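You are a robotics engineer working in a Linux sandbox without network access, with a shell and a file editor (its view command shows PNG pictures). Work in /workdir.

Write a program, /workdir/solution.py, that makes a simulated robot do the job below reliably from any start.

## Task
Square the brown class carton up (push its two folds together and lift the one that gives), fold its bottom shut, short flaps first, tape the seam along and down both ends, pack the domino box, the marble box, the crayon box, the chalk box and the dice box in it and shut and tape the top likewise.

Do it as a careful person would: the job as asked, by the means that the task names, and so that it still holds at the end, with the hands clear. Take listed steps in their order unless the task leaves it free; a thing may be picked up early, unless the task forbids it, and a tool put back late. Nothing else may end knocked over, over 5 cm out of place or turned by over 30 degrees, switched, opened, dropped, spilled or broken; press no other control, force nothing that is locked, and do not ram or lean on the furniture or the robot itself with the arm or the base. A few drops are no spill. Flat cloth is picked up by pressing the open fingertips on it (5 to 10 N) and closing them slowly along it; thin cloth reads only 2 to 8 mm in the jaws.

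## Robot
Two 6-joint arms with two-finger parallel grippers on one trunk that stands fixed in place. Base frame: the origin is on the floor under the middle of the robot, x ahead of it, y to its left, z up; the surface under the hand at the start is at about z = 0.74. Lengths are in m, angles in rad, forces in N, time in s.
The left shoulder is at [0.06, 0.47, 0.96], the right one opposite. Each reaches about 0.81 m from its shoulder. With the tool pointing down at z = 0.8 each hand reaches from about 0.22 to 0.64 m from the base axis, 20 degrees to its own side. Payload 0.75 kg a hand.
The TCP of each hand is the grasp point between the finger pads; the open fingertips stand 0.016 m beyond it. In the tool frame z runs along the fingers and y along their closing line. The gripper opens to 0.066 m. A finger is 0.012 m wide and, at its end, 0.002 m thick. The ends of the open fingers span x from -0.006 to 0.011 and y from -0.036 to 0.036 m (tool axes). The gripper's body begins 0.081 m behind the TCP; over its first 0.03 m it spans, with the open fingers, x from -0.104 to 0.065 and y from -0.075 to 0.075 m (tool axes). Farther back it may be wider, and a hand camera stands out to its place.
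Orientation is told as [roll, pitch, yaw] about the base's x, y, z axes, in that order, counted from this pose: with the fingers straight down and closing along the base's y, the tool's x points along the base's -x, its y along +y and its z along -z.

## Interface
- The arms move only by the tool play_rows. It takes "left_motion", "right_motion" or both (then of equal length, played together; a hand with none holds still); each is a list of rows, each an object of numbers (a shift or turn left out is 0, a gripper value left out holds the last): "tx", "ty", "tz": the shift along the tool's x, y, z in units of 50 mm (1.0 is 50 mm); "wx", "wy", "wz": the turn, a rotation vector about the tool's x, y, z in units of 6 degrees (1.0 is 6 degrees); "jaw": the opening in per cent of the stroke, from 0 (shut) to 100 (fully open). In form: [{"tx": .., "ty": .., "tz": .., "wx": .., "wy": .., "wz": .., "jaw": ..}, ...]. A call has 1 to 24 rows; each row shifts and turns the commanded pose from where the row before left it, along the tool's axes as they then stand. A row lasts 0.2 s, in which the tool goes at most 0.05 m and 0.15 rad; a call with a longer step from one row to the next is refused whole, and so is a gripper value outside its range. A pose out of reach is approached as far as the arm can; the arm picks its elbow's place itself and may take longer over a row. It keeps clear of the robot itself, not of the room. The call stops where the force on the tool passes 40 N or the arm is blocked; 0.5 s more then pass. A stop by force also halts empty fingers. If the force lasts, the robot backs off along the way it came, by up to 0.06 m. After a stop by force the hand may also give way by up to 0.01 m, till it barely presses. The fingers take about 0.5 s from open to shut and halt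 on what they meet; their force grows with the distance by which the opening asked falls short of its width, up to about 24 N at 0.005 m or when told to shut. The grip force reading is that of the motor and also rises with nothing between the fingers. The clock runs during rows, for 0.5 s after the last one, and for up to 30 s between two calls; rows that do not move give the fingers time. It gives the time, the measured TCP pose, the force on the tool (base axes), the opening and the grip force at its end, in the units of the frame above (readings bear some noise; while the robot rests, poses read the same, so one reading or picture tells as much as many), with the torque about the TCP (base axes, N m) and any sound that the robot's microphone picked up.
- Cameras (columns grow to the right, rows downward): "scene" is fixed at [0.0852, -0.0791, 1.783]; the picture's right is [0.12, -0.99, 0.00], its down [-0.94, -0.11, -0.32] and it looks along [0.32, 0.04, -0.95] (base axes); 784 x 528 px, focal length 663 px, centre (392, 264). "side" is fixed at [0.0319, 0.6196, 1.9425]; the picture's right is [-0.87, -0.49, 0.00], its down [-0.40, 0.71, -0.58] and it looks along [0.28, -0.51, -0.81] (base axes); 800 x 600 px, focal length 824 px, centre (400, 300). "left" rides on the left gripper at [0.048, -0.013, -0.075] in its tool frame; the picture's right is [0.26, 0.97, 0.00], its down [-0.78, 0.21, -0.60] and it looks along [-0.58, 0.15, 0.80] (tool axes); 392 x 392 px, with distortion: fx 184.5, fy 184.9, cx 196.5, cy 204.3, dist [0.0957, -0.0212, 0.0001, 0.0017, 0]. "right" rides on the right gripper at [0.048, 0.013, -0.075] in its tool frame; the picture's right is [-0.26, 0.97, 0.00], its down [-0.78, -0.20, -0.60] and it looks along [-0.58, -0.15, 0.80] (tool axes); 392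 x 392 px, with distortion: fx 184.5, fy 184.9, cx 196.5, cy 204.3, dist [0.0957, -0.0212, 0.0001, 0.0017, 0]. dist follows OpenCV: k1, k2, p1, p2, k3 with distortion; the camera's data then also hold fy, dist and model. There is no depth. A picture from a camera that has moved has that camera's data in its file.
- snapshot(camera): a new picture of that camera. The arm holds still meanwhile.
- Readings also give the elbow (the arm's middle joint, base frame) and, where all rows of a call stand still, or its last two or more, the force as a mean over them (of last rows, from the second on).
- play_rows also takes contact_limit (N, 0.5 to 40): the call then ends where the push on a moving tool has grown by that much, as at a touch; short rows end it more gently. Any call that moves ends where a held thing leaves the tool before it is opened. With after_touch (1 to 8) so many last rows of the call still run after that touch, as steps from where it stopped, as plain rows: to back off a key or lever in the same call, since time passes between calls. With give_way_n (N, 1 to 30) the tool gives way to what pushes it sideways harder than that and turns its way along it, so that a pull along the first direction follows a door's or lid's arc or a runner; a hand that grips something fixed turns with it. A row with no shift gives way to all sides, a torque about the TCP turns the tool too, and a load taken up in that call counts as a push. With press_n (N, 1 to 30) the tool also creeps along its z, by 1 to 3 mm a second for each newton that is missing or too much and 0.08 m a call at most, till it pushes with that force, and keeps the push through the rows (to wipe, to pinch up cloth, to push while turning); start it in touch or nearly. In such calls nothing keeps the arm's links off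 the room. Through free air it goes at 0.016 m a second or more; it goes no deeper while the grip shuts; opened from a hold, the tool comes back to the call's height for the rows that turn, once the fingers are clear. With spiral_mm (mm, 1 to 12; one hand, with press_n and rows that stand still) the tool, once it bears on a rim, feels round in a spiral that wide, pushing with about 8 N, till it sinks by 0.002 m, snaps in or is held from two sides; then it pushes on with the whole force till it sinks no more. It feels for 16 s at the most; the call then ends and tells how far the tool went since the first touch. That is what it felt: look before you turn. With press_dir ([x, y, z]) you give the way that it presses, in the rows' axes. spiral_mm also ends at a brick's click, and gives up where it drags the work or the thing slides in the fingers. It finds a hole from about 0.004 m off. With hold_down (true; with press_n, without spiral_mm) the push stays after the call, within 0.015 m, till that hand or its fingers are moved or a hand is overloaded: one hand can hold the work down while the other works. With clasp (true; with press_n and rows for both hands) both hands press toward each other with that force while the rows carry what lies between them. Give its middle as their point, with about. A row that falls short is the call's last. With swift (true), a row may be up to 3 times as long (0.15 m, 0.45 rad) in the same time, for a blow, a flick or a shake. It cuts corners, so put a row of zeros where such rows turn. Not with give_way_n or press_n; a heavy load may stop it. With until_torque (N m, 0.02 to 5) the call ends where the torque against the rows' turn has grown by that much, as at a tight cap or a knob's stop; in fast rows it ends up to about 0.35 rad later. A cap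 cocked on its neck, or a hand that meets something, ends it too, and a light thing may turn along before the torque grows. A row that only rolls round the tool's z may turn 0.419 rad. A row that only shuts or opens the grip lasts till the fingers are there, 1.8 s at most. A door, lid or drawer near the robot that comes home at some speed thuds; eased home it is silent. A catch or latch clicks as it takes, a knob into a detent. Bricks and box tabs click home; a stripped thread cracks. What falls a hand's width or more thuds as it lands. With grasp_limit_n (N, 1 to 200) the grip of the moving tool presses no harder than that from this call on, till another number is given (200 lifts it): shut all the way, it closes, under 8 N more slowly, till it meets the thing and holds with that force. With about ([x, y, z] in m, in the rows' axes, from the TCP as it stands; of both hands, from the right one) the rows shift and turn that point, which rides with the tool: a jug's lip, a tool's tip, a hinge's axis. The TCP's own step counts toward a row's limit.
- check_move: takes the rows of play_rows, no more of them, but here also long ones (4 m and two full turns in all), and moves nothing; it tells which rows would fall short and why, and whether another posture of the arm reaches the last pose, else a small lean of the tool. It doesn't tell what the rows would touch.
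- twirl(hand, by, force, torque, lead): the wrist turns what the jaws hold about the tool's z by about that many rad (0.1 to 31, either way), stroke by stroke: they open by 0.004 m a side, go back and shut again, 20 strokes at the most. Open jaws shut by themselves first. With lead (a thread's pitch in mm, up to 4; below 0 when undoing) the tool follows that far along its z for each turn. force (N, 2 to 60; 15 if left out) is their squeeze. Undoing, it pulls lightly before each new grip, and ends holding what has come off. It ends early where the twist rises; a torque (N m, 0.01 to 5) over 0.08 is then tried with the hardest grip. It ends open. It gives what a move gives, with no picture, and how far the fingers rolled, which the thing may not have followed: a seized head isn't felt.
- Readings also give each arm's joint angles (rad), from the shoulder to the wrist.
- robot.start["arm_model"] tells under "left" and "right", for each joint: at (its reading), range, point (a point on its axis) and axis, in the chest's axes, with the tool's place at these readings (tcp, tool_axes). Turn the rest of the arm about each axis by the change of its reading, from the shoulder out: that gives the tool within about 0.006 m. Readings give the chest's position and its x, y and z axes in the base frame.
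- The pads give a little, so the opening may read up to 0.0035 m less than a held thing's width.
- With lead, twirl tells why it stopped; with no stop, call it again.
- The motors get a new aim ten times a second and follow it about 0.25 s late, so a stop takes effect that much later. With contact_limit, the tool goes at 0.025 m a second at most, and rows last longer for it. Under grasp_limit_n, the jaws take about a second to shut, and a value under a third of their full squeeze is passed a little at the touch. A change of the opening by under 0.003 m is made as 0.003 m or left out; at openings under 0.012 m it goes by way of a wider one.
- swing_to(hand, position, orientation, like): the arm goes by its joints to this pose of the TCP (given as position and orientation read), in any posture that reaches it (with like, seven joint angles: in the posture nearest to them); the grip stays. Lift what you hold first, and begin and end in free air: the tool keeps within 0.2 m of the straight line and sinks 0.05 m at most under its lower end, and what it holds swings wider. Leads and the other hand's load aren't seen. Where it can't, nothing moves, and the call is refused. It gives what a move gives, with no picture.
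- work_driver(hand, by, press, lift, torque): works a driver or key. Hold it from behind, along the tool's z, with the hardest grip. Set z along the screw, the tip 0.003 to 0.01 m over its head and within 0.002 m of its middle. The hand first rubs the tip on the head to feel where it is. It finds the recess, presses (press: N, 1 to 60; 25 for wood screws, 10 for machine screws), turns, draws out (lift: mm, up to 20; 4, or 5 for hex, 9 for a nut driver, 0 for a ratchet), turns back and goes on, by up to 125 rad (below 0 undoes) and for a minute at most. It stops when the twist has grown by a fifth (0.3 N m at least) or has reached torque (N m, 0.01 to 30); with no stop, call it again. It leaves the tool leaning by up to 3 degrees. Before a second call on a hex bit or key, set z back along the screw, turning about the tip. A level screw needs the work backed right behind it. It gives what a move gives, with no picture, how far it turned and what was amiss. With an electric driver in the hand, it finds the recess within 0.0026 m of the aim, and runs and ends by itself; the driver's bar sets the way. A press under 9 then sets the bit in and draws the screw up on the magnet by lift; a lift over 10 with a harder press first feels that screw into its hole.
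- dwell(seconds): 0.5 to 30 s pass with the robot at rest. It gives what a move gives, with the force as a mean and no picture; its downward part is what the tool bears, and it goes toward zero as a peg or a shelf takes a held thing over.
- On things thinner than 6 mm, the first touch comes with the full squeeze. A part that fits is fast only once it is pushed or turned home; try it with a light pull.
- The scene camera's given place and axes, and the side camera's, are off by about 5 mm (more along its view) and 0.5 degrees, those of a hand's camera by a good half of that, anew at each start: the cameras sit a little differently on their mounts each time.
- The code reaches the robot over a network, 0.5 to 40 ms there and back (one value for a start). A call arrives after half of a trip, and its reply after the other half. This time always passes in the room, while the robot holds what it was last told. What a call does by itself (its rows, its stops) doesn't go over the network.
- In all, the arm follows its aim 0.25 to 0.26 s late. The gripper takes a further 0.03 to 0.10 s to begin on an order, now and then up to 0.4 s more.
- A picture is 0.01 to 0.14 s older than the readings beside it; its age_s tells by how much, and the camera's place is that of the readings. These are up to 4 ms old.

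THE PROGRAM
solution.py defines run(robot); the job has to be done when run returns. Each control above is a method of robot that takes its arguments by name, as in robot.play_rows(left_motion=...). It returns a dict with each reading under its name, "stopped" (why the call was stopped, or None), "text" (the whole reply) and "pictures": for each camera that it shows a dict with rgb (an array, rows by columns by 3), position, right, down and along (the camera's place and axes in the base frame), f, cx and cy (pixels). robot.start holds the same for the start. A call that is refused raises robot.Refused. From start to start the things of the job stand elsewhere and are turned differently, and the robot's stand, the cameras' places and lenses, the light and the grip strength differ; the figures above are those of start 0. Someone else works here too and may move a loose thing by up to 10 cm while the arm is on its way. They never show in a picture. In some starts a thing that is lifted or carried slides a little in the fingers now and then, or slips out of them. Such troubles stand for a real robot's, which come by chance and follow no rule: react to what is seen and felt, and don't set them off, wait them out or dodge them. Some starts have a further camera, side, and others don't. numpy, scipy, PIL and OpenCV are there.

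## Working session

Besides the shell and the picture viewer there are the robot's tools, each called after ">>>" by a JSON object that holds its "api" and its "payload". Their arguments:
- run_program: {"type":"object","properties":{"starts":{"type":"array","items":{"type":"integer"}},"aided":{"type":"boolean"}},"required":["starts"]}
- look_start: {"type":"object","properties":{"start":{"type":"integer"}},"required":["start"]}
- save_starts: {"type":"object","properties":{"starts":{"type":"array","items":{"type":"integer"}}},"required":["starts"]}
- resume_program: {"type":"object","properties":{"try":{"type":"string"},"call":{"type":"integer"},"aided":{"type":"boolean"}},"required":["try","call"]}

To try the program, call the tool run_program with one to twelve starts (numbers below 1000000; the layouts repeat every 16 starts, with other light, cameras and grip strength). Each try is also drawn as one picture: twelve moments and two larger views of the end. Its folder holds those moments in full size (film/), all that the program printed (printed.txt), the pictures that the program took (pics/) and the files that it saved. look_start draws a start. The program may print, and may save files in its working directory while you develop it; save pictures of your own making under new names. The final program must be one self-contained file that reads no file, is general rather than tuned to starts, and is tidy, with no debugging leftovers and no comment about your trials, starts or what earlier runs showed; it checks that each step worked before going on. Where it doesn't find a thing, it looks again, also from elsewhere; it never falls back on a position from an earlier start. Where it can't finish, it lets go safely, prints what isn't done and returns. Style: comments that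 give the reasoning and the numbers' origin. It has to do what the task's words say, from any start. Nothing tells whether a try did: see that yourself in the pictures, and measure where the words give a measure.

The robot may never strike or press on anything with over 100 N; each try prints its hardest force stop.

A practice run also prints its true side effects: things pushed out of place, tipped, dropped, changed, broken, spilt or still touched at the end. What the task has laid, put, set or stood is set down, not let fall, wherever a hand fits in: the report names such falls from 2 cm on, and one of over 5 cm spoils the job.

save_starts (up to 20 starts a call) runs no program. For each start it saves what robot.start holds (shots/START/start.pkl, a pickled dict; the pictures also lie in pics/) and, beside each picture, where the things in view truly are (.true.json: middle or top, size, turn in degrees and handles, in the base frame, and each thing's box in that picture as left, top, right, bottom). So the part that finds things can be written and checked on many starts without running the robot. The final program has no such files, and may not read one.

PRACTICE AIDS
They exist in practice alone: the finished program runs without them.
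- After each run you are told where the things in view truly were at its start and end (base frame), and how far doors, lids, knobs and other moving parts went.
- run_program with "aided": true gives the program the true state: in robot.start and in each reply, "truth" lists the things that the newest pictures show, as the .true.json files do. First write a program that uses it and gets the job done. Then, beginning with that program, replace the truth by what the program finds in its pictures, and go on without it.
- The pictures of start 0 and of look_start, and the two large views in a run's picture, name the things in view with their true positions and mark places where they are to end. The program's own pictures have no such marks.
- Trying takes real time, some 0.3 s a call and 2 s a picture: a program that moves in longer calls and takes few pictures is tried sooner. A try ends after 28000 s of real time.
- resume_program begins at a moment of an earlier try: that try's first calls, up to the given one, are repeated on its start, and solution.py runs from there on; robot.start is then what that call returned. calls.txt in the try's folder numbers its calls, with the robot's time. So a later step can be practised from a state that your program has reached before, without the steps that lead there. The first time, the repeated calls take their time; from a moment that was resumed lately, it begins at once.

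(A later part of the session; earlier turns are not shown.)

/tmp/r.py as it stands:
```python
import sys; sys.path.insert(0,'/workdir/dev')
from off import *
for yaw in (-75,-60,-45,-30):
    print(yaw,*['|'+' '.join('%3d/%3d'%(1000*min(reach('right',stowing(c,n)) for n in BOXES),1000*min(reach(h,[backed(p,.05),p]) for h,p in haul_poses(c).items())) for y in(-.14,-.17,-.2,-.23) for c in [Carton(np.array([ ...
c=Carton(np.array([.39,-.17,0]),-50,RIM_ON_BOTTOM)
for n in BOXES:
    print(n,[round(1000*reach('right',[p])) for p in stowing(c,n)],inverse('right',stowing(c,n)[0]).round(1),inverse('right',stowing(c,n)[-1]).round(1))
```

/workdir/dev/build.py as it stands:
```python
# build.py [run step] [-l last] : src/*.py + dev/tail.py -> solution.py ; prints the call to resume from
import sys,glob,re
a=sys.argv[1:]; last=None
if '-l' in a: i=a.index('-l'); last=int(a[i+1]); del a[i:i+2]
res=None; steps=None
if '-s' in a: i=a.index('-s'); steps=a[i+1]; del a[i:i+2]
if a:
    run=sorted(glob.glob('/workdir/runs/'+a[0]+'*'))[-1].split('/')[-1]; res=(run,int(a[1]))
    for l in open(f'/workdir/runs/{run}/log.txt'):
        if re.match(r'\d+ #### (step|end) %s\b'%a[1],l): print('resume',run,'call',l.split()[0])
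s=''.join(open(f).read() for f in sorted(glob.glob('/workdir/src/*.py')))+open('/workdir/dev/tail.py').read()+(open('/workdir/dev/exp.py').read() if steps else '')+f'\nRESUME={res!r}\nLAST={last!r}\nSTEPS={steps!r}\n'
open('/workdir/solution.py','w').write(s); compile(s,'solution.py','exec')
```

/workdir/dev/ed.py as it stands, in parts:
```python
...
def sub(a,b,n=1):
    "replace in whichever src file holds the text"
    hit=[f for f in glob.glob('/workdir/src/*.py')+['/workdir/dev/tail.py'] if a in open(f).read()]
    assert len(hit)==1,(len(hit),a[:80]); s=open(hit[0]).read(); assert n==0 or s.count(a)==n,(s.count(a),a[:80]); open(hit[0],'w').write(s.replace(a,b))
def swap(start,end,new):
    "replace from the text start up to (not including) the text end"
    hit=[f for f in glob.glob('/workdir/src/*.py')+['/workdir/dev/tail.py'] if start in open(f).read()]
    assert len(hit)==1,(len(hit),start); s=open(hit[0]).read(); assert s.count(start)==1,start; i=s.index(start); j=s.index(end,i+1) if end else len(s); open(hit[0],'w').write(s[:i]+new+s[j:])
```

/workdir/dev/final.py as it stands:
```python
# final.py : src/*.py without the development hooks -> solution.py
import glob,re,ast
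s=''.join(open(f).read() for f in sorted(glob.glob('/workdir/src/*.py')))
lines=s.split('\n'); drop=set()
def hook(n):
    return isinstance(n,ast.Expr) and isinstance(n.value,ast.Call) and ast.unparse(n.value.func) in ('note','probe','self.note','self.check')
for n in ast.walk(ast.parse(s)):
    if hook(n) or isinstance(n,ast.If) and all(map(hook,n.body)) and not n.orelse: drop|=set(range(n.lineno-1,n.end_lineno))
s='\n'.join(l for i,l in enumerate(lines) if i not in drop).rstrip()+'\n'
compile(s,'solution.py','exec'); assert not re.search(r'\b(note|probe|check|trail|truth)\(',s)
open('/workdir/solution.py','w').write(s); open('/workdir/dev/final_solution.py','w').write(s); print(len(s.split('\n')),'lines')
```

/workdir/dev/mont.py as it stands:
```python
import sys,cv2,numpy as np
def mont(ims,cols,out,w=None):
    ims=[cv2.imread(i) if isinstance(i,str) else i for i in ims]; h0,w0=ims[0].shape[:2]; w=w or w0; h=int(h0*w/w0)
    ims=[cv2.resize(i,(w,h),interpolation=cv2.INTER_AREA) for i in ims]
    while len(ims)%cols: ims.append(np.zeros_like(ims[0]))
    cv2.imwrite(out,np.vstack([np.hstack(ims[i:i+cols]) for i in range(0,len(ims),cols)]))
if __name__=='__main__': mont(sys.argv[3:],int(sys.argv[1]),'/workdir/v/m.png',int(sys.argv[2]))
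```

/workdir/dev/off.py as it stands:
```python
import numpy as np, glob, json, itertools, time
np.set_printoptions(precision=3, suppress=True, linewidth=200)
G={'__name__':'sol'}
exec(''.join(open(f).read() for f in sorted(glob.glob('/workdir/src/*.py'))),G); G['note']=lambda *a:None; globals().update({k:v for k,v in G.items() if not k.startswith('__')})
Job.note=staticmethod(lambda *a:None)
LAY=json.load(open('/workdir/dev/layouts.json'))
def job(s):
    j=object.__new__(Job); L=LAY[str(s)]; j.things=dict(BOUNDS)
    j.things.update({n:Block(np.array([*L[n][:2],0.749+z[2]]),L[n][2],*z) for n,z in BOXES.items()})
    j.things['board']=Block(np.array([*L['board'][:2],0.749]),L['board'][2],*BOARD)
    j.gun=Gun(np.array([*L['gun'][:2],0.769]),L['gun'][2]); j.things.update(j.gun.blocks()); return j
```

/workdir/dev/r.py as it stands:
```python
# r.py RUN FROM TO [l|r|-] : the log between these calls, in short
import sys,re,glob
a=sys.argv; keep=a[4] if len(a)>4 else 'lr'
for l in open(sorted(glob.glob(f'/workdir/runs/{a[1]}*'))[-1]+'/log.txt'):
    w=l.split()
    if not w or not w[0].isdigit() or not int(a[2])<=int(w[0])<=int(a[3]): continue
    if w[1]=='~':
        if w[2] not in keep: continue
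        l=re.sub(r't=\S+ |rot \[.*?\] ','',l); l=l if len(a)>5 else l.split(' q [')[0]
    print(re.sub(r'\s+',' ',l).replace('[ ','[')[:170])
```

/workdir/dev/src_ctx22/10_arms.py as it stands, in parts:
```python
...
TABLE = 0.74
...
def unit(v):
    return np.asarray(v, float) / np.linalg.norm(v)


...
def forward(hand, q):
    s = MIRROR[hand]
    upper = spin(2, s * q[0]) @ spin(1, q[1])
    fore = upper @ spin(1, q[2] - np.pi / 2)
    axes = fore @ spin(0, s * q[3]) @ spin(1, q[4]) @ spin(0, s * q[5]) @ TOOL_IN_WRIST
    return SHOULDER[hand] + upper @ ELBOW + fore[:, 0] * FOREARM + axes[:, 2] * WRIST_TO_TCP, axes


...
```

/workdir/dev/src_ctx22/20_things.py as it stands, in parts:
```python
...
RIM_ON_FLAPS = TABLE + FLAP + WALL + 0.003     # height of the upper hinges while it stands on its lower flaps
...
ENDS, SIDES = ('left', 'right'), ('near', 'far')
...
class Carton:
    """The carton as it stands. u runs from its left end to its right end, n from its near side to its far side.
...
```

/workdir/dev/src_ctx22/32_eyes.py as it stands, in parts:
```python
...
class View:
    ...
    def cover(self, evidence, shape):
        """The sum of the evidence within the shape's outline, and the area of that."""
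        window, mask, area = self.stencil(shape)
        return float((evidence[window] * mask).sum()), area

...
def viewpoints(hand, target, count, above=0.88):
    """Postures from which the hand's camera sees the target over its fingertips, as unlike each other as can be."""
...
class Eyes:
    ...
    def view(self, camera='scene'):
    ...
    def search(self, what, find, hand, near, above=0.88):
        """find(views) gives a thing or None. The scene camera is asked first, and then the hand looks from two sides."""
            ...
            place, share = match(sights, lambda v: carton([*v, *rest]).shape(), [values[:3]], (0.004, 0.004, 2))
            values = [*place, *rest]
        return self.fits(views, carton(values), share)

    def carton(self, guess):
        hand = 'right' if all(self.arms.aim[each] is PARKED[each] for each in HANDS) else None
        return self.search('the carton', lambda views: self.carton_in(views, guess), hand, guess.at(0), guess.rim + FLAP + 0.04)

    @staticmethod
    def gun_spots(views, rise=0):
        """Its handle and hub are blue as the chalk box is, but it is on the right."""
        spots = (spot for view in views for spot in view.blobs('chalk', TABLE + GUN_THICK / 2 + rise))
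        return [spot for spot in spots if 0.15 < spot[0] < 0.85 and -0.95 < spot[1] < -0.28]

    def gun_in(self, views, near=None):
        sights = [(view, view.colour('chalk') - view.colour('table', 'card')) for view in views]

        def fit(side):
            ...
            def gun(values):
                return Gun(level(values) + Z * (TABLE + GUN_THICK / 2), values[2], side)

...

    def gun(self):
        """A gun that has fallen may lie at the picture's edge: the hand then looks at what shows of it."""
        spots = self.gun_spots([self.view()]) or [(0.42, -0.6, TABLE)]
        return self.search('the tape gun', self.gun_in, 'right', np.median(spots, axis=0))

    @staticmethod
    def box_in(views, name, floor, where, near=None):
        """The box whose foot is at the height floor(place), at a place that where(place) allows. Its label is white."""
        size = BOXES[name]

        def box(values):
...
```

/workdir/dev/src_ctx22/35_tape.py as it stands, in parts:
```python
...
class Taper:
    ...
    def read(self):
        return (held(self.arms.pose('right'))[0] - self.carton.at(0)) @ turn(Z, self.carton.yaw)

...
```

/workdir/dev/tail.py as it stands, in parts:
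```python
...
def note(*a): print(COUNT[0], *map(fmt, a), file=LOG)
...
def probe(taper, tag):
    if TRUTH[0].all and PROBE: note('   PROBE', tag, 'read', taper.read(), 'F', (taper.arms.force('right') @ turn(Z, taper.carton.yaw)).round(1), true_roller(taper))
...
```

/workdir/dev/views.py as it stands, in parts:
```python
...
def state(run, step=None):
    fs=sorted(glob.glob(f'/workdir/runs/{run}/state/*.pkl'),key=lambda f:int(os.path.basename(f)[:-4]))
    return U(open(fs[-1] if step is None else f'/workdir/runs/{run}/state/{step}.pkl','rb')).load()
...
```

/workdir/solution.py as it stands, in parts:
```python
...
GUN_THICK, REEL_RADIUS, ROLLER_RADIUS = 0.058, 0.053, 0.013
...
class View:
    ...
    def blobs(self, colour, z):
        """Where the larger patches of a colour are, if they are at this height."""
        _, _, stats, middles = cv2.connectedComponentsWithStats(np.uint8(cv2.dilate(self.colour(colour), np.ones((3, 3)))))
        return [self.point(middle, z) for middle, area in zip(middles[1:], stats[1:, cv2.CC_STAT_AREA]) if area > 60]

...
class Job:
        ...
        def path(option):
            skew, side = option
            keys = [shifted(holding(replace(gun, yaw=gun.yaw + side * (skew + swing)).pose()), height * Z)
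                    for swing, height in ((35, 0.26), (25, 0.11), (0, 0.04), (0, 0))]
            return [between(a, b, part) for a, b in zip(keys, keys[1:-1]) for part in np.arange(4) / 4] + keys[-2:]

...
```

View /workdir/runs/141_start101/film.png

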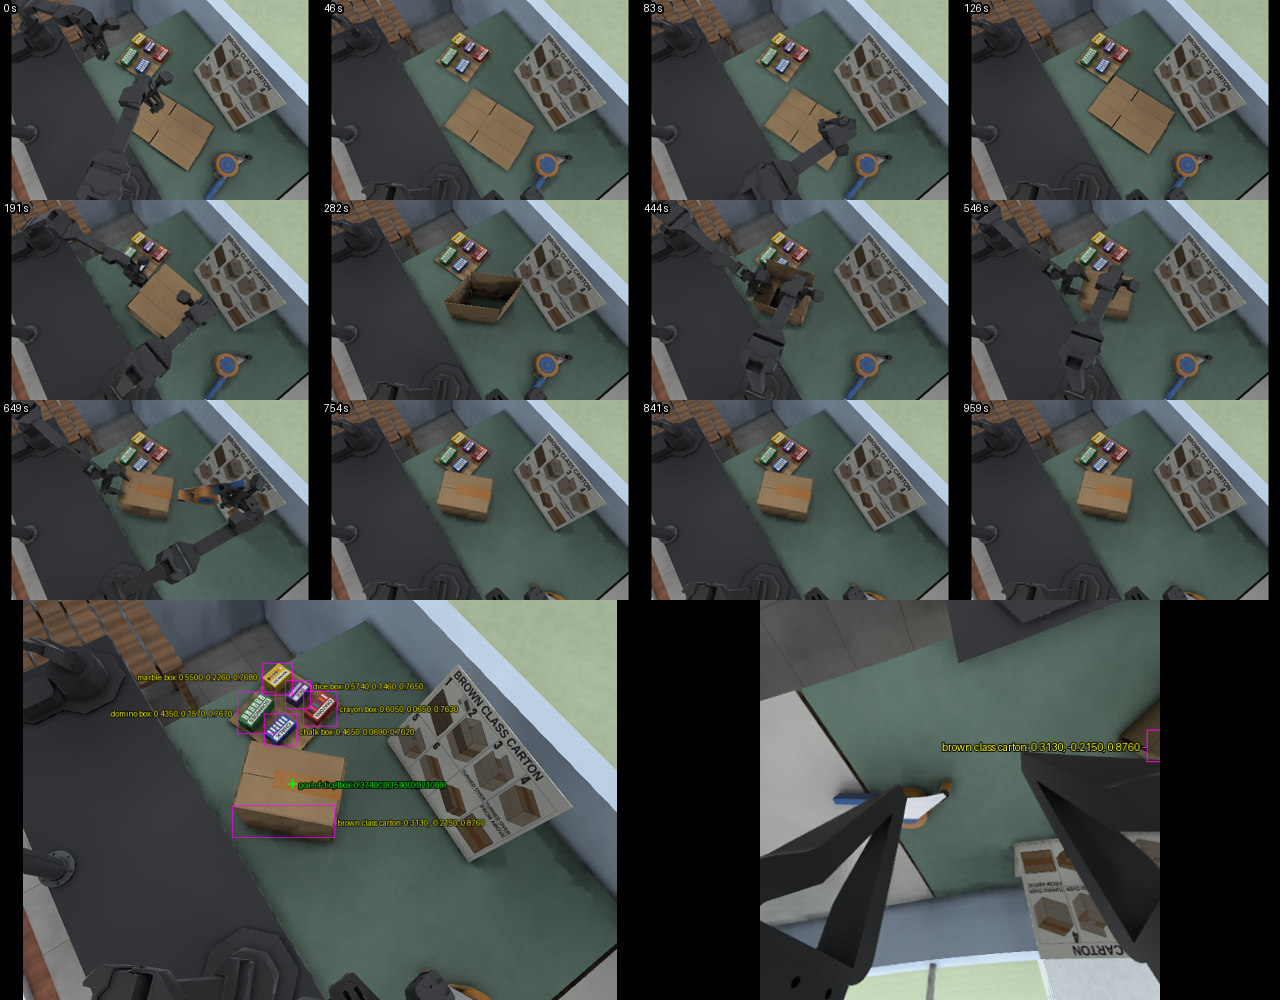

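```bash
cd /workdir && P=runs/141_start101/pics; python3 - <<'E'
import cv2,numpy as np
P='/workdir/runs/141_start101/pics/'
s=cv2.imread(P+'434_scene.png'); s=cv2.resize(s,(582,392))
cv2.imwrite('/workdir/v/a.png',np.hstack([s]+[cv2.imread(P+n+'_right.png') for n in ('436','439','443')]))
E
cat $P/436_right.json | head -c 700; echo; sed -n '/def gun_spots/,/def gun_in/p' src/32_eyes.py; sed -n '/def plan_lay_gun/,/def ready_gun/p' src/40_job.py; cat dev/views.py | head -30
```

```text
{"position": [0.2831, -0.5982, 1.0489], "right": [0.3431, 0.9104, 0.2312], "down": [0.7428, -0.4137, 0.5263], "along": [0.5748, -0.0088, -0.8182], "f": 184.5, "cx": 196.5, "cy": 204.3, "fy": 184.9, "dist": [0.0957, -0.0212, 0.0001, 0.0017, 0], "model": "radial", "age_s": 0.097}
    def gun_spots(views, rise=0):
        """Its handle and hub are blue as the chalk box is, but it is on the right."""
        spots = (spot for view in views for spot in view.blobs('chalk', TABLE + GUN_THICK / 2 + rise))
        return [spot for spot in spots if 0.15 < spot[0] < 0.85 and -0.95 < spot[1] < -0.28]

    def gun_in(self, views, near=None):
    def plan_lay_gun(self, gun, goal):
        """The room for the hand, its way up from the gun and its way up from where it leaves it. A gun that lies nearly
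        right is dragged. Any other is hung up, turned, and laid down near the deck, from where there is room to let
        its head trail: a pushed head jams and swerves."""
        slopes, pitches = (0, 2), (0, 15, -15, 30, -30)
        if not gun.near(goal, 0.3, 45):
            slopes, goal = range(0, 91, 10), replace(goal, handle=goal.handle - way(goal.yaw) * (goal.handle[0] - 0.3) / cos(goal.yaw))

        def arc(place, camera, sweep):
            paths = ([tail_pose(place, camera, pitch, slope, sweep) for slope in slopes] for pitch in pitches)
            return roomiest(paths, room, 'lay the gun down', 0.015, -np.inf)

        def room(path, floor=None):
            hull = hand_points(path[0], STROKE)
            return min(reach('right', [backed(path[0], 0.05)] + path), self.clearance(hull, ['beyond', 'gun', 'reel']),
                       self.carton.block().distance(hull), BOUNDS['deck'].distance(hull) - 0.018)       # the robot's own guard

        ways = ((arc(gun, camera, 0.6), arc(goal, camera, 1.1)) for camera in (1, -1))
        return roomiest(((min(map(room, both)), *both) for both in ways), lambda plan, floor: plan[0], 'lay the gun down', 0.015, -np.inf)

    def plan_drag_gun(self, gun, goal):
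        """From and to where the fingertips go on the reel, to get the gun to where its tail can be lifted."""
        top = level(gun.blocks()['reel'].top) + Z * (TABLE + GUN_THICK + 0.016)
        inward = unit(level(SHOULDER['right'] - top))
        start = roomiest((tip_at(top, frame(lean(inward, pitch), inward)) for pitch in (5, 20, 35, 50)),
                         lambda pose, floor: reach('right', [backed(pose, 0.05), shifted(pose, -0.03 * Z)]), 'reach the gun')
        body = np.vstack([part.footprint() for part in gun.blocks().values()])

        def room(shift, floor):
            def rooms():
                yield min(BOUNDS['deck'].distance(body + shift), self.carton.block().distance(body + shift))
                yield reach('right', [shifted(start, shift)])
                for part in 1, 0.6:        # it lags behind the fingers
                    yield self.plan_lay_gun(replace(gun, handle=gun.handle + part * shift), goal)[0]
            return least_of(rooms(), floor)

        shifts = (far * way(bearing(inward) + off) for far in (0.08, 0.14, 0.2, 0.28) for off in (0, 30, -30, 60, -60, 100, -100, 140, -140, 180))
        return start, shifted(start, roomiest(shifts, room, 'drag the gun', 0.015, -0.03))

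    def plan_topple_gun(self, gun, goal):
        """From and to where the fingertips go on the reel of a gun on edge, to lay it flat. A mere push would slide it.
        They bear toward the end that is down, so as not to rock it."""
        top = level(gun.blocks()['reel'].top) + Z * (TABLE + 2 * REEL_RADIUS + 0.016) + way(gun.yaw) * (0.012 if gun.side else -0.008)
        inward, body = unit(level(SHOULDER['right'] - top)), np.vstack([part.footprint() for part in gun.blocks().values()])

        def poses(option):
            toward, pitch, camera = option
            return [tip_at(top + far * toward, frame(lean(inward, pitch), camera * toward)) for far in (-0.006, 0.085)]

        def room(option, floor):
            (start, end), fallen = poses(option), body + 0.07 * option[0]
            return min(reach('right', [backed(start, 0.05), start, end]), self.carton.block().distance(fallen), BOUNDS['deck'].distance(fallen))

        ways = sorted((way(gun.yaw + 90), way(gun.yaw - 90)), key=lambda toward: toward @ (gun.handle - goal.handle))
        return poses(roomiest(itertools.product(ways, (5, 20, 35), (1, -1)), room, 'lay the gun flat', 0.012))

    def lay_gun(self, goal):
        arms, gun, self.gun = self.arms, self.gun, None
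        if abs(gun.side) != 1:
            return self.drag('right', *self.plan_topple_gun(gun, goal), 30)
        room, up, down = self.plan_lay_gun(gun, goal)
        if room < 0.003:
            return self.drag('right', *self.plan_drag_gun(gun, goal), 50)
        hung = len(up) > 2
        self.arrive({'right': up[0]}, {'right': 100})
        self.grip_gun(15 if hung else FULL_GRIP)       # enough for its weight, and little enough to let it swing

        def lay():
            arms.travel({'right': shifted(down[-1], 0.03 * Z * hung)}, step=0.015)
            arms.wait(3)
            arms.track(lambda index: {'right': down[int(index)]}, range(len(down))[::-1], pieces=2, limit=0.02)
            arms.let_go({'right': 100})
            self.load = None
            self.withdraw('right')

        self.load = 'right', lay
        arms.follow({'right': up[1:] + [shifted(up[-1], 0.03 * Z * hung)]}, step=0.015)
        lay()
        self.park('right')

    def bring_gun(self, goal, good_enough):
        for _ in range(10):
            if good_enough(self.find_gun()):
                return
            self.note('lay gun', self.gun, goal())
            self.lay_gun(goal())
        raise Snag('the gun does not lie right')

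    def ready_gun(self):
exec(open('/workdir/dev/off.py').read())
import pickle, os
class U(pickle.Unpickler):
    def persistent_load(s, p): o = object.__new__(G[p[0]]); vars(o).update(p[1]); return o
def state(run, step=None):
    fs=sorted(glob.glob(f'/workdir/runs/{run}/state/*.pkl'),key=lambda f:int(os.path.basename(f)[:-4]))
    return U(open(fs[-1] if step is None else f'/workdir/runs/{run}/state/{step}.pkl','rb')).load()
def view(run, call, st=None):
    e=(st or state(run))['eyes']; f=glob.glob(f'/workdir/runs/{run}/shots/{call:04d}_*.jpg')[0]; cam=f.split('_')[-1][:-4]
    d=pickle.load(open(f'/workdir/runs/{run}/shots/{call:04d}.pkl','rb')); p=dict(d['picture'],rgb=cv2.imread(f)[...,::-1])
    pose=e['fixed'] if cam=='scene' else compose(forward(cam,d['joints'][cam]),e['mounts'][cam])
    v=View(p,pose,e['gains'][cam]); v.truth=d['truth']; return v
```

View /workdir/v/a.png

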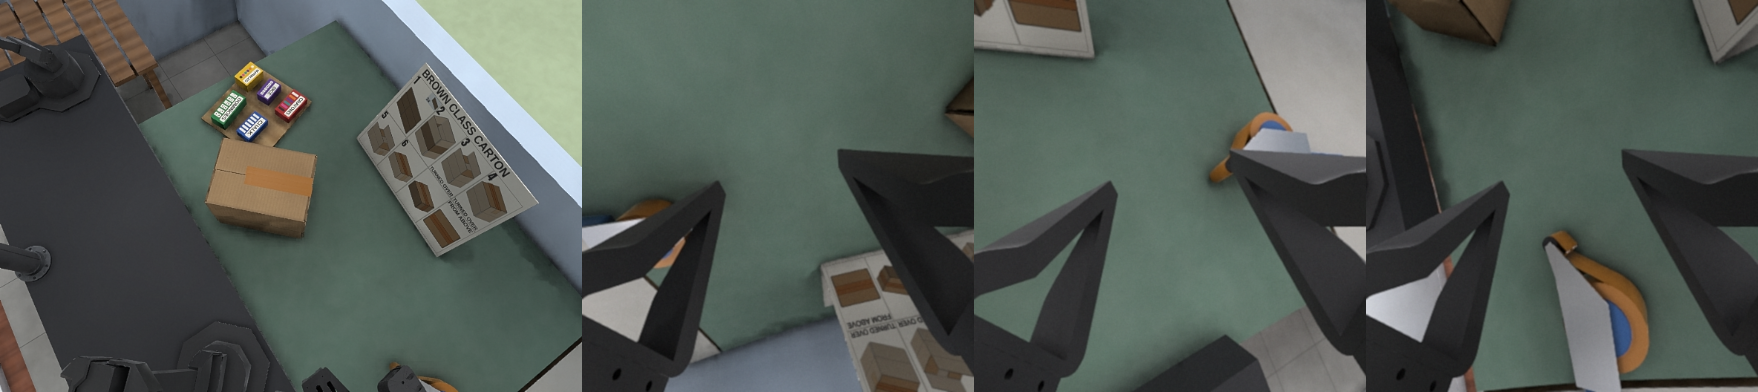

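View /workdir/v/ends141.png

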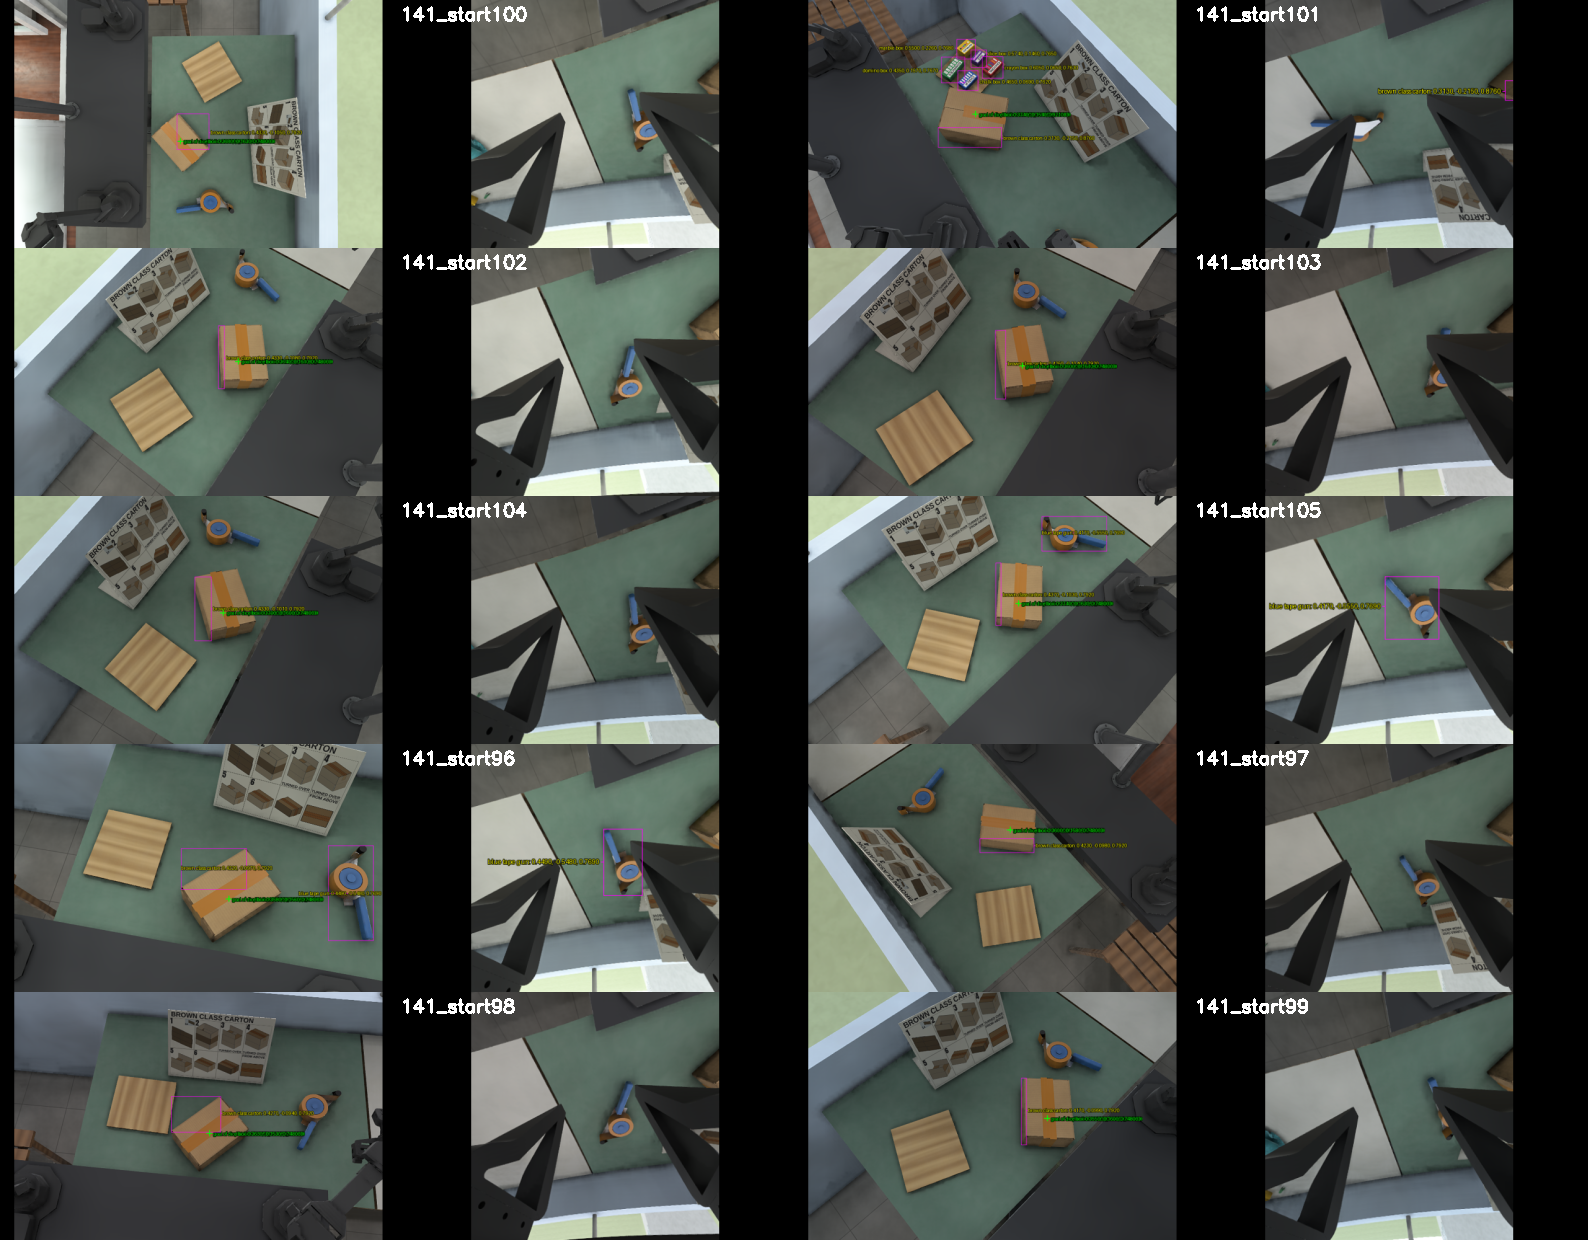

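```bash
cd /workdir && python3 - <<'E'
exec(open('/workdir/dev/ed.py').read())
swap("    def gun(self):\n", "    @staticmethod\n    def box_in(", '''    def gun(self):
        """A gun that has fallen may lie at the picture's edge: the hand then looks at what shows of it, and failing that
        at the right end of the table, which the scene camera does not always cover."""
        spots = self.gun_spots([self.view()]) or [(0.42, -0.6, TABLE)]
        try:
            return self.search('the tape gun', self.gun_in, 'right', np.median(spots, axis=0))
        except Snag:
            return self.search('the tape gun', self.gun_in, 'right', np.array([0.42, -0.82, TABLE]))

''')
sub("-0.95 < spot[1] < -0.28", "-1.05 < spot[1] < -0.28")
E
grep -n "^RIM\|^BOUNDS" -A1 src/20_things.py | head; grep -n "^BOUNDS" -A8 src/*.py | cut -c1-200; grep -n "^class Carton" -A14 src/20_things.py; sed -n '/def viewpoints/,/^class /p' src/32_eyes.py; sed -n 389,393p runs/141_start101/calls.txt; python3 dev/build.py -l 1
```

```text
6:RIM_ON_FLAPS = TABLE + FLAP + WALL + 0.003     # height of the upper hinges while it stands on its lower flaps
7:RIM_ON_BOTTOM = TABLE + WALL + 0.005           # and while it stands on its shut bottom
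8-FLOOR = TABLE + 0.009                         # the shut bottom is two layers of card
--
39:BOUNDS = {'deck': Block(np.array([0.0, 0.0, 0.835]), 0, 0.4, 2), 'beyond': Block(np.array([0.84, 0.0, 1.1]), 0, 0.4, 2)}
40-
src/20_things.py:39:BOUNDS = {'deck': Block(np.array([0.0, 0.0, 0.835]), 0, 0.4, 2), 'beyond': Block(np.array([0.84, 0.0, 1.1]), 0, 0.4, 2)}
src/20_things.py-40-
src/20_things.py-41-
src/20_things.py-42-def outline(corners, count=10):
src/20_things.py-43-    """Points along the edges of a polygon."""
src/20_things.py-44-    corners = np.asarray(corners)
src/20_things.py-45-    return np.concatenate(np.linspace(corners, np.roll(corners, 1, axis=0), count, endpoint=False))
src/20_things.py-46-
src/20_things.py-47-
80:class Carton:
81-    """The carton as it stands. u runs from its left end to its right end, n from its near side to its far side.
82-    `flaps` holds how far each upper flap leans in from upright."""
83-    middle: np.ndarray
84-    yaw: float
85-    rim: float
86-    corner: float = 90.0
87-    flaps: dict = field(default_factory=lambda: dict.fromkeys(ENDS + SIDES, 0.0))
88-
89-    @property
90-    def u(self):
91-        return way(self.yaw)
92-
93-    @property
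94-    def n(self):
def viewpoints(hand, target, count, above=0.88):
    """Postures from which the hand's camera sees the target over its fingertips, as unlike each other as can be."""
    sight, eye = frame(np.array([-0.43, -0.15 * MIRROR[hand], 0.8]), X), np.array([0.048, 0.013 * MIRROR[hand], -0.075])
    postures = []
    for tilt, side, roll in itertools.product((10, 25, 40), range(0, 360, 45), range(0, 360, 45)):
        axes = frame(lean(way(side), tilt), way(roll)) @ sight.T
        pose = target - 0.34 * lean(way(side), tilt) - axes @ eye, axes
        hull = hand_points(pose, STROKE)
        if reach(hand, [pose]) > 0.015 and hull[:, 2].min() > above and hull[:, 0].max() < 0.58 and pose[0][0] > 0.25:
            postures.append(inverse(hand, pose))
    inward = level(SHOULDER[hand] - target) + 0.3 * X
    if len(postures) < 3 * count and np.linalg.norm(inward) > 0.1:      # the lens is wide, and sees it off the middle too
        return viewpoints(hand, target + 0.04 * unit(inward), count, above)
    chosen = sorted(postures, key=lambda q: np.abs(q - inverse(hand, PARKED[hand])).max())[:1]
    while len(chosen) < min(count, len(postures)):
        # The nearer a joint is to the shoulder, the more it moves the hand.
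        chosen.append(max(postures, key=lambda q: np.linalg.norm((q - chosen) * (2, 2, 2, 1, 1.5, 0.6), axis=1).min()))
    return chosen


SEARCH = np.arange(-0.12, 0.121, 0.04)       # someone may have moved a thing by 10 cm


class Eyes:
389 716.5 s play_rows
390 721.9 s play_rows
391 724.1 s play_rows
392 724.1 s snapshot
393 726.6 s play_rows
```

>>> {"api": "run_program", "payload": {"starts": [101], "aided": true}}

```text
start 101: the program ran to its end; ended at 100 s after 45 calls; force stops 0; side effects: none; picture: runs/142_start101/film.png
truly, at the start (base frame, m): brown class carton middle [0.368, -0.253, 0.742], turned -68.0 degrees; domino box middle [0.436, 0.147, 0.767], turned -155.0 degrees; brown class carton inside top [0.327, -0.27, 0.828], turned -68.0 degrees; marble box middle [0.549, 0.22, 0.768], turned -162.0 degrees; crayon box middle [0.61, 0.061, 0.763], turned -160.0 degrees; chalk box middle [0.473, 0.054, 0.762], turned -153.0 degrees; dice box middle [0.576, 0.14, 0.765], turned -156.0 degrees; brown class carton left wall middle [0.355, -0.221, 0.749], turned to 2.0 degrees (shut 90.0, open 0.0); brown class carton left bottom flap middle [0.272, -0.255, 0.749], turned to 0.0 degrees (shut 90.0, open 0.0); brown class carton front bottom flap middle [0.281, -0.289, 0.742], turned to 0.0 degrees (shut 90.0, open 0.0); brown class carton left top flap middle [0.438, -0.187, 0.749], turned to 0.0 degrees (shut 90.0, open 0.0); brown class carton front top flap middle [0.455, -0.218, 0.742], turned to 0.0 degrees (shut 90.0, open 0.0); brown class carton back wall middle [0.432, -0.411, 0.752], turned to 178.0 degrees (shut 90.0, open 0.0); brown class carton back bottom flap middle [0.345, -0.446, 0.752], turned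 to 0.0 degrees (shut 90.0, open 0.0); brown class carton back top flap middle [0.519, -0.375, 0.752], turned to 0.0 degrees (shut 90.0, open 0.0); goods board middle [0.516, 0.114, 0.744], turned 112.0 degrees
truly, at the end (base frame, m): brown class carton middle [0.368, -0.253, 0.742], turned -68.0 degrees; domino box middle [0.436, 0.147, 0.767], turned -155.0 degrees; brown class carton inside top [0.327, -0.27, 0.828], turned -68.0 degrees; marble box middle [0.549, 0.22, 0.768], turned -162.0 degrees; crayon box middle [0.61, 0.061, 0.763], turned -160.0 degrees; chalk box middle [0.473, 0.054, 0.762], turned -153.0 degrees; dice box middle [0.576, 0.14, 0.765], turned -156.0 degrees; brown class carton back bottom flap middle [0.345, -0.446, 0.752], turned to 0.0 degrees (shut 90.0, open 0.0)
truly, parts that move: brown class carton left wall turns from 90 (shut) to 0 (open) degrees: 2 at the start, 2 to 2 on the way, 2 at the end; brown class carton left bottom flap turns from 90 (shut) to 0 (open) degrees: 0 at the start, 0 to 0 on the way, 0 at the end; brown class carton front bottom flap turns from 90 (shut) to 0 (open) degrees: 0 at the start, 0 to 0 on the way, 0 at the end; brown class carton left top flap turns from 90 (shut) to 0 (open) degrees: 0 at the start, 0 to 0 on the way, 0 at the end; brown class carton front top flap turns from 90 (shut) to 0 (open) degrees: 0 at the start, 0 to 0 on the way, 0 at the end; brown class carton back wall turns from 90 (shut) to 0 (open) degrees: 178 at the start, 178 to 178 on the way, 178 at the end; brown class carton back bottom flap turns from 90 (shut) to 0 (open) degrees: 0 at the start, 0 to 0 on the way, 0 at the end; brown class carton back top flap turns from 90 (shut) to 0 (open) degrees: 0 at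 the start, 0 to 0 on the way, 0 at the end
```

```bash
cd /workdir && cat > dev/exp.py <<'E'


def fix(j):
    j.carton = Carton(np.array([0.374, -0.154, 0]), -45, RIM_ON_FLAPS, 90.0, dict.fromkeys(ENDS + SIDES, 90.0)); j.gun = None
E
python3 dev/build.py 142_start101 1 -s "fix(j);j.ready_gun()"; cat > /tmp/t.py <<'E'
exec(open('/workdir/dev/off.py').read())
for t in ((0.42,-0.6),(0.42,-0.82)):
    for q in viewpoints('right',np.array([*t,TABLE]),3):
        p,a=forward('right',q); eye=p+a@np.array([0.048,-0.013*-1,-0.075]); d=a@unit(np.array([-0.43,-0.15,0.8])); print(t,p.round(2),(eye+d*(TABLE-eye[2])/d[2]).round(2))
E
python3 /tmp/t.py
```

```text
resume 142_start101 call 45
(0.42, -0.6) [ 0.32 -0.6   0.97] [ 0.42 -0.6   0.74]
(0.42, -0.6) [ 0.5  -0.68  0.96] [ 0.42 -0.6   0.74]
(0.42, -0.6) [ 0.34 -0.53  0.97] [ 0.42 -0.6   0.74]
(0.42, -0.82) [ 0.35 -0.74  0.97] [ 0.42 -0.82  0.74]
(0.42, -0.82) [ 0.26 -0.82  0.93] [ 0.42 -0.82  0.74]
(0.42, -0.82) [ 0.52 -0.82  0.97] [ 0.42 -0.82  0.74]
```

>>> {"api": "resume_program", "payload": {"try": "141_start101", "call": 391}}

```text
start 101: the program ran to its end; ended at 918 s after 84 calls; force stops 0; side effects: none; picture: runs/143_start101/film.png
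truly, at the start (base frame, m): brown class carton middle [0.368, -0.253, 0.742], turned -68.0 degrees; domino box middle [0.436, 0.147, 0.767], turned -155.0 degrees; brown class carton inside top [0.327, -0.27, 0.828], turned -68.0 degrees; marble box middle [0.549, 0.22, 0.768], turned -162.0 degrees; crayon box middle [0.61, 0.061, 0.763], turned -160.0 degrees; chalk box middle [0.473, 0.054, 0.762], turned -153.0 degrees; dice box middle [0.576, 0.14, 0.765], turned -156.0 degrees; brown class carton left wall middle [0.355, -0.221, 0.749], turned to 2.0 degrees (shut 90.0, open 0.0); brown class carton left bottom flap middle [0.272, -0.255, 0.749], turned to 0.0 degrees (shut 90.0, open 0.0); brown class carton front bottom flap middle [0.281, -0.289, 0.742], turned to 0.0 degrees (shut 90.0, open 0.0); brown class carton left top flap middle [0.438, -0.187, 0.749], turned to 0.0 degrees (shut 90.0, open 0.0); brown class carton front top flap middle [0.455, -0.218, 0.742], turned to 0.0 degrees (shut 90.0, open 0.0); brown class carton back wall middle [0.432, -0.411, 0.752], turned to 178.0 degrees (shut 90.0, open 0.0); brown class carton back bottom flap middle [0.345, -0.446, 0.752], turned to 0.0 degrees (shut 90.0, open 0.0); brown class carton back top flap middle [0.519, -0.375, 0.752], turned to 0.0 degrees (shut 90.0, open 0.0); goods board middle [0.516, 0.114, 0.744], turned 112.0 degrees
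truly, at the end (base frame, m): brown class carton middle [0.313, -0.215, 0.876], turned -45.0 degrees; domino box middle [0.435, 0.157, 0.767], turned -157.0 degrees; brown class carton inside top [0.374, -0.154, 0.921], turned -45.0 degrees; marble box middle [0.55, 0.226, 0.768], turned -165.0 degrees; crayon box middle [0.605, 0.065, 0.763], turned -163.0 degrees; chalk box middle [0.465, 0.069, 0.762], turned -163.0 degrees; dice box middle [0.574, 0.146, 0.765], turned -159.0 degrees; blue tape gun middle [0.449, -0.666, 0.769], turned 11.0 degrees
truly, parts that move: brown class carton left wall turns from 90 (shut) to 0 (open) degrees: 2 at the start, 2 to 135 on the way, 90.9 at the end; brown class carton left bottom flap turns from 90 (shut) to 0 (open) degrees: 0 at the start, -1.6 to 125.7 on the way, 90 at the end; brown class carton front bottom flap turns from 90 (shut) to 0 (open) degrees: 0 at the start, -24.9 to 90.3 on the way, 90.2 at the end; brown class carton left top flap turns from 90 (shut) to 0 (open) degrees: 0 at the start, -2 to 1.3 on the way, -0.5 at the end; brown class carton front top flap turns from 90 (shut) to 0 (open) degrees: 0 at the start, -2.4 to 6.2 on the way, 1.9 at the end; brown class carton back wall turns from 90 (shut) to 0 (open) degrees: 178 at the start, 45 to 178 on the way, 89.1 at the end; brown class carton back bottom flap turns from 90 (shut) to 0 (open) degrees: 0 at the start, -30.8 to 90.3 on the way, 90.2 at the end; brown class carton back top flap turns from 90 (shut) to 0 (open) degrees: 0 at the start, -3.1 to 17.4 on the way, 6.3 at the end
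```

```bash
cd /workdir; R=$(ls -d runs/143*); python3 dev/r.py 143 0 900 - | cut -c1-170 | head -50; python3 dev/mont.py 5 330 $(ls $R/shots/*right.jpg | head -10)
```

```text
45 #### step 0 fix(j) t=724 
45 #### step 1 j.ready_gun() t=724 
46 gun None 0 0 
46 gun None 0 0 
46 gun None 0 0 
56 gun Gun(handle=array([0.352, -0.907, 0.769]), yaw=np.float64(30.0), side=1) 0.002 0.212 
56 gun None 0 0 
56 gun Gun(handle=array([0.36 , -0.926, 0.769]), yaw=np.float64(46.5), side=0) 0.003 0.288 
57 gun None 0 0 
57 gun None 0 0 
57 gun None 0 0 
66 gun Gun(handle=array([0.383, -0.935, 0.769]), yaw=np.float64(-106.5), side=1) 0.688 0.000 
66 gun Gun(handle=array([0.386, -0.948, 0.769]), yaw=np.float64(79.5), side=-1) 0.776 0.861 
66 lay gun Gun(handle=array([0.386, -0.948, 0.769]), yaw=np.float64(79.5), side=-1) Gun(handle=array([0.405, -0.713, 0.769]), yaw=np.float64(15.0), side=1) 
79 pressed [-0. -0. -0.012] [-3.1 3.3 14.6] 
86 gun None 0 0 
86 gun None 0 0 
86 gun None 0 0 
96 gun Gun(handle=array([0.354, -0.894, 0.769]), yaw=np.float64(69.0), side=1) 0.153 0.240 
96 gun Gun(handle=array([0.363, -0.891, 0.769]), yaw=np.float64(95.25), side=-1) 0.162 0.971 
96 gun Gun(handle=array([0.359, -0.878, 0.769]), yaw=np.float64(74.25), side=0) 0.168 0.288 
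97 gun None 0 0 
97 gun None 0 0 
97 gun None 0 0 
106 gun Gun(handle=array([0.37 , -0.892, 0.769]), yaw=np.float64(-83.625), side=1) 0.714 0.000 
106 gun Gun(handle=array([0.374, -0.906, 0.769]), yaw=np.float64(99.0), side=-1) 0.733 0.681 
106 lay gun Gun(handle=array([0.374, -0.906, 0.769]), yaw=np.float64(99.0), side=-1) Gun(handle=array([0.405, -0.713, 0.769]), yaw=np.float64(15.0), side=1) 
129 gun Gun(handle=array([0.362, -0.706, 0.769]), yaw=np.float64(12.0), side=1) 0.680 0.896 
129 #### end 2 
```

View /workdir/v/m.png

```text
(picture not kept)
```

```bash
cd /workdir && python3 dev/final.py && python3 dev/lint.py; diff dev/final_v2.py solution.py; cp solution.py dev/final_v3.py; md5sum solution.py dev/final_v2.py; ls runs | tail -3; uptime
```

```text
2513 lines
unused arg room_behind floor 1971
unused arg room floor 1996
unused arg room floor 2033
unread attrs []
long [(756, 148), (890, 146), (961, 147), (1090, 150), (1435, 153), (2020, 146), (2249, 153), (2459, 154)]
2513
1130c1130
<         return [spot for spot in spots if 0.15 < spot[0] < 0.85 and -0.95 < spot[1] < -0.28]
---
>         return [spot for spot in spots if 0.15 < spot[0] < 0.85 and -1.05 < spot[1] < -0.28]
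1161c1161,1162
<         """A gun that has fallen may lie at the picture's edge: the hand then looks at what shows of it."""
---
>         """A gun that has fallen may lie at the picture's edge: the hand then looks at what shows of it, and failing that
>         at the right end of the table, which the scene camera does not always cover."""
1163c1164,1167
<         return self.search('the tape gun', self.gun_in, 'right', np.median(spots, axis=0))
---
>         try:
>             return self.search('the tape gun', self.gun_in, 'right', np.median(spots, axis=0))
>         except Snag:
>             return self.search('the tape gun', self.gun_in, 'right', np.array([0.42, -0.82, TABLE]))
545dd0936ba3c29223011b7a8069bb0c  solution.py
5255931267937a3a39b8b0eb86623b97  dev/final_v2.py
141_start99
142_start101
143_start101
 14:28:15 up 22:57,  0 users,  load average: 0.00, 0.02, 0.00
```

```bash
cd /workdir && cat > /tmp/t.py <<'E'
exec(open('/workdir/dev/views.py').read())
import time
t0=time.time(); n=hits=0; runs=0
for d in sorted(glob.glob('/workdir/runs/13[02]_start*')):
    run=os.path.basename(d); st=state(run); runs+=1
    fs=sorted(glob.glob(d+'/shots/*_scene.jpg'))[::4]+sorted(glob.glob(d+'/shots/*_right.jpg'))[8::3]
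    for f in fs:
        v=view(run,int(os.path.basename(f)[:4]),st); n+=1
        s=[p for p in v.blobs('chalk',TABLE+GUN_THICK/2) if 0.15<p[0]<0.85 and -1.05<p[1]<=-0.95]
        if s: hits+=1; print(run,os.path.basename(f),np.round(s,2).tolist())
    if time.time()-t0>70: break
print(runs,'runs',n,'pictures',hits,'with a blue spot in the new band')
E
timeout 110 python3 /tmp/t.py 2>&1 | tail -12; python3 - <<'E'
import runpy
g=runpy.run_path('/workdir/solution.py'); print('loads, run:',callable(g['run']))
E
grep -c "note(\|probe(\|open(\|pickle" solution.py; cmp solution.py dev/final_v3.py
```

```text
20 runs 379 pictures 0 with a blue spot in the new band
loads, run: True
0
```

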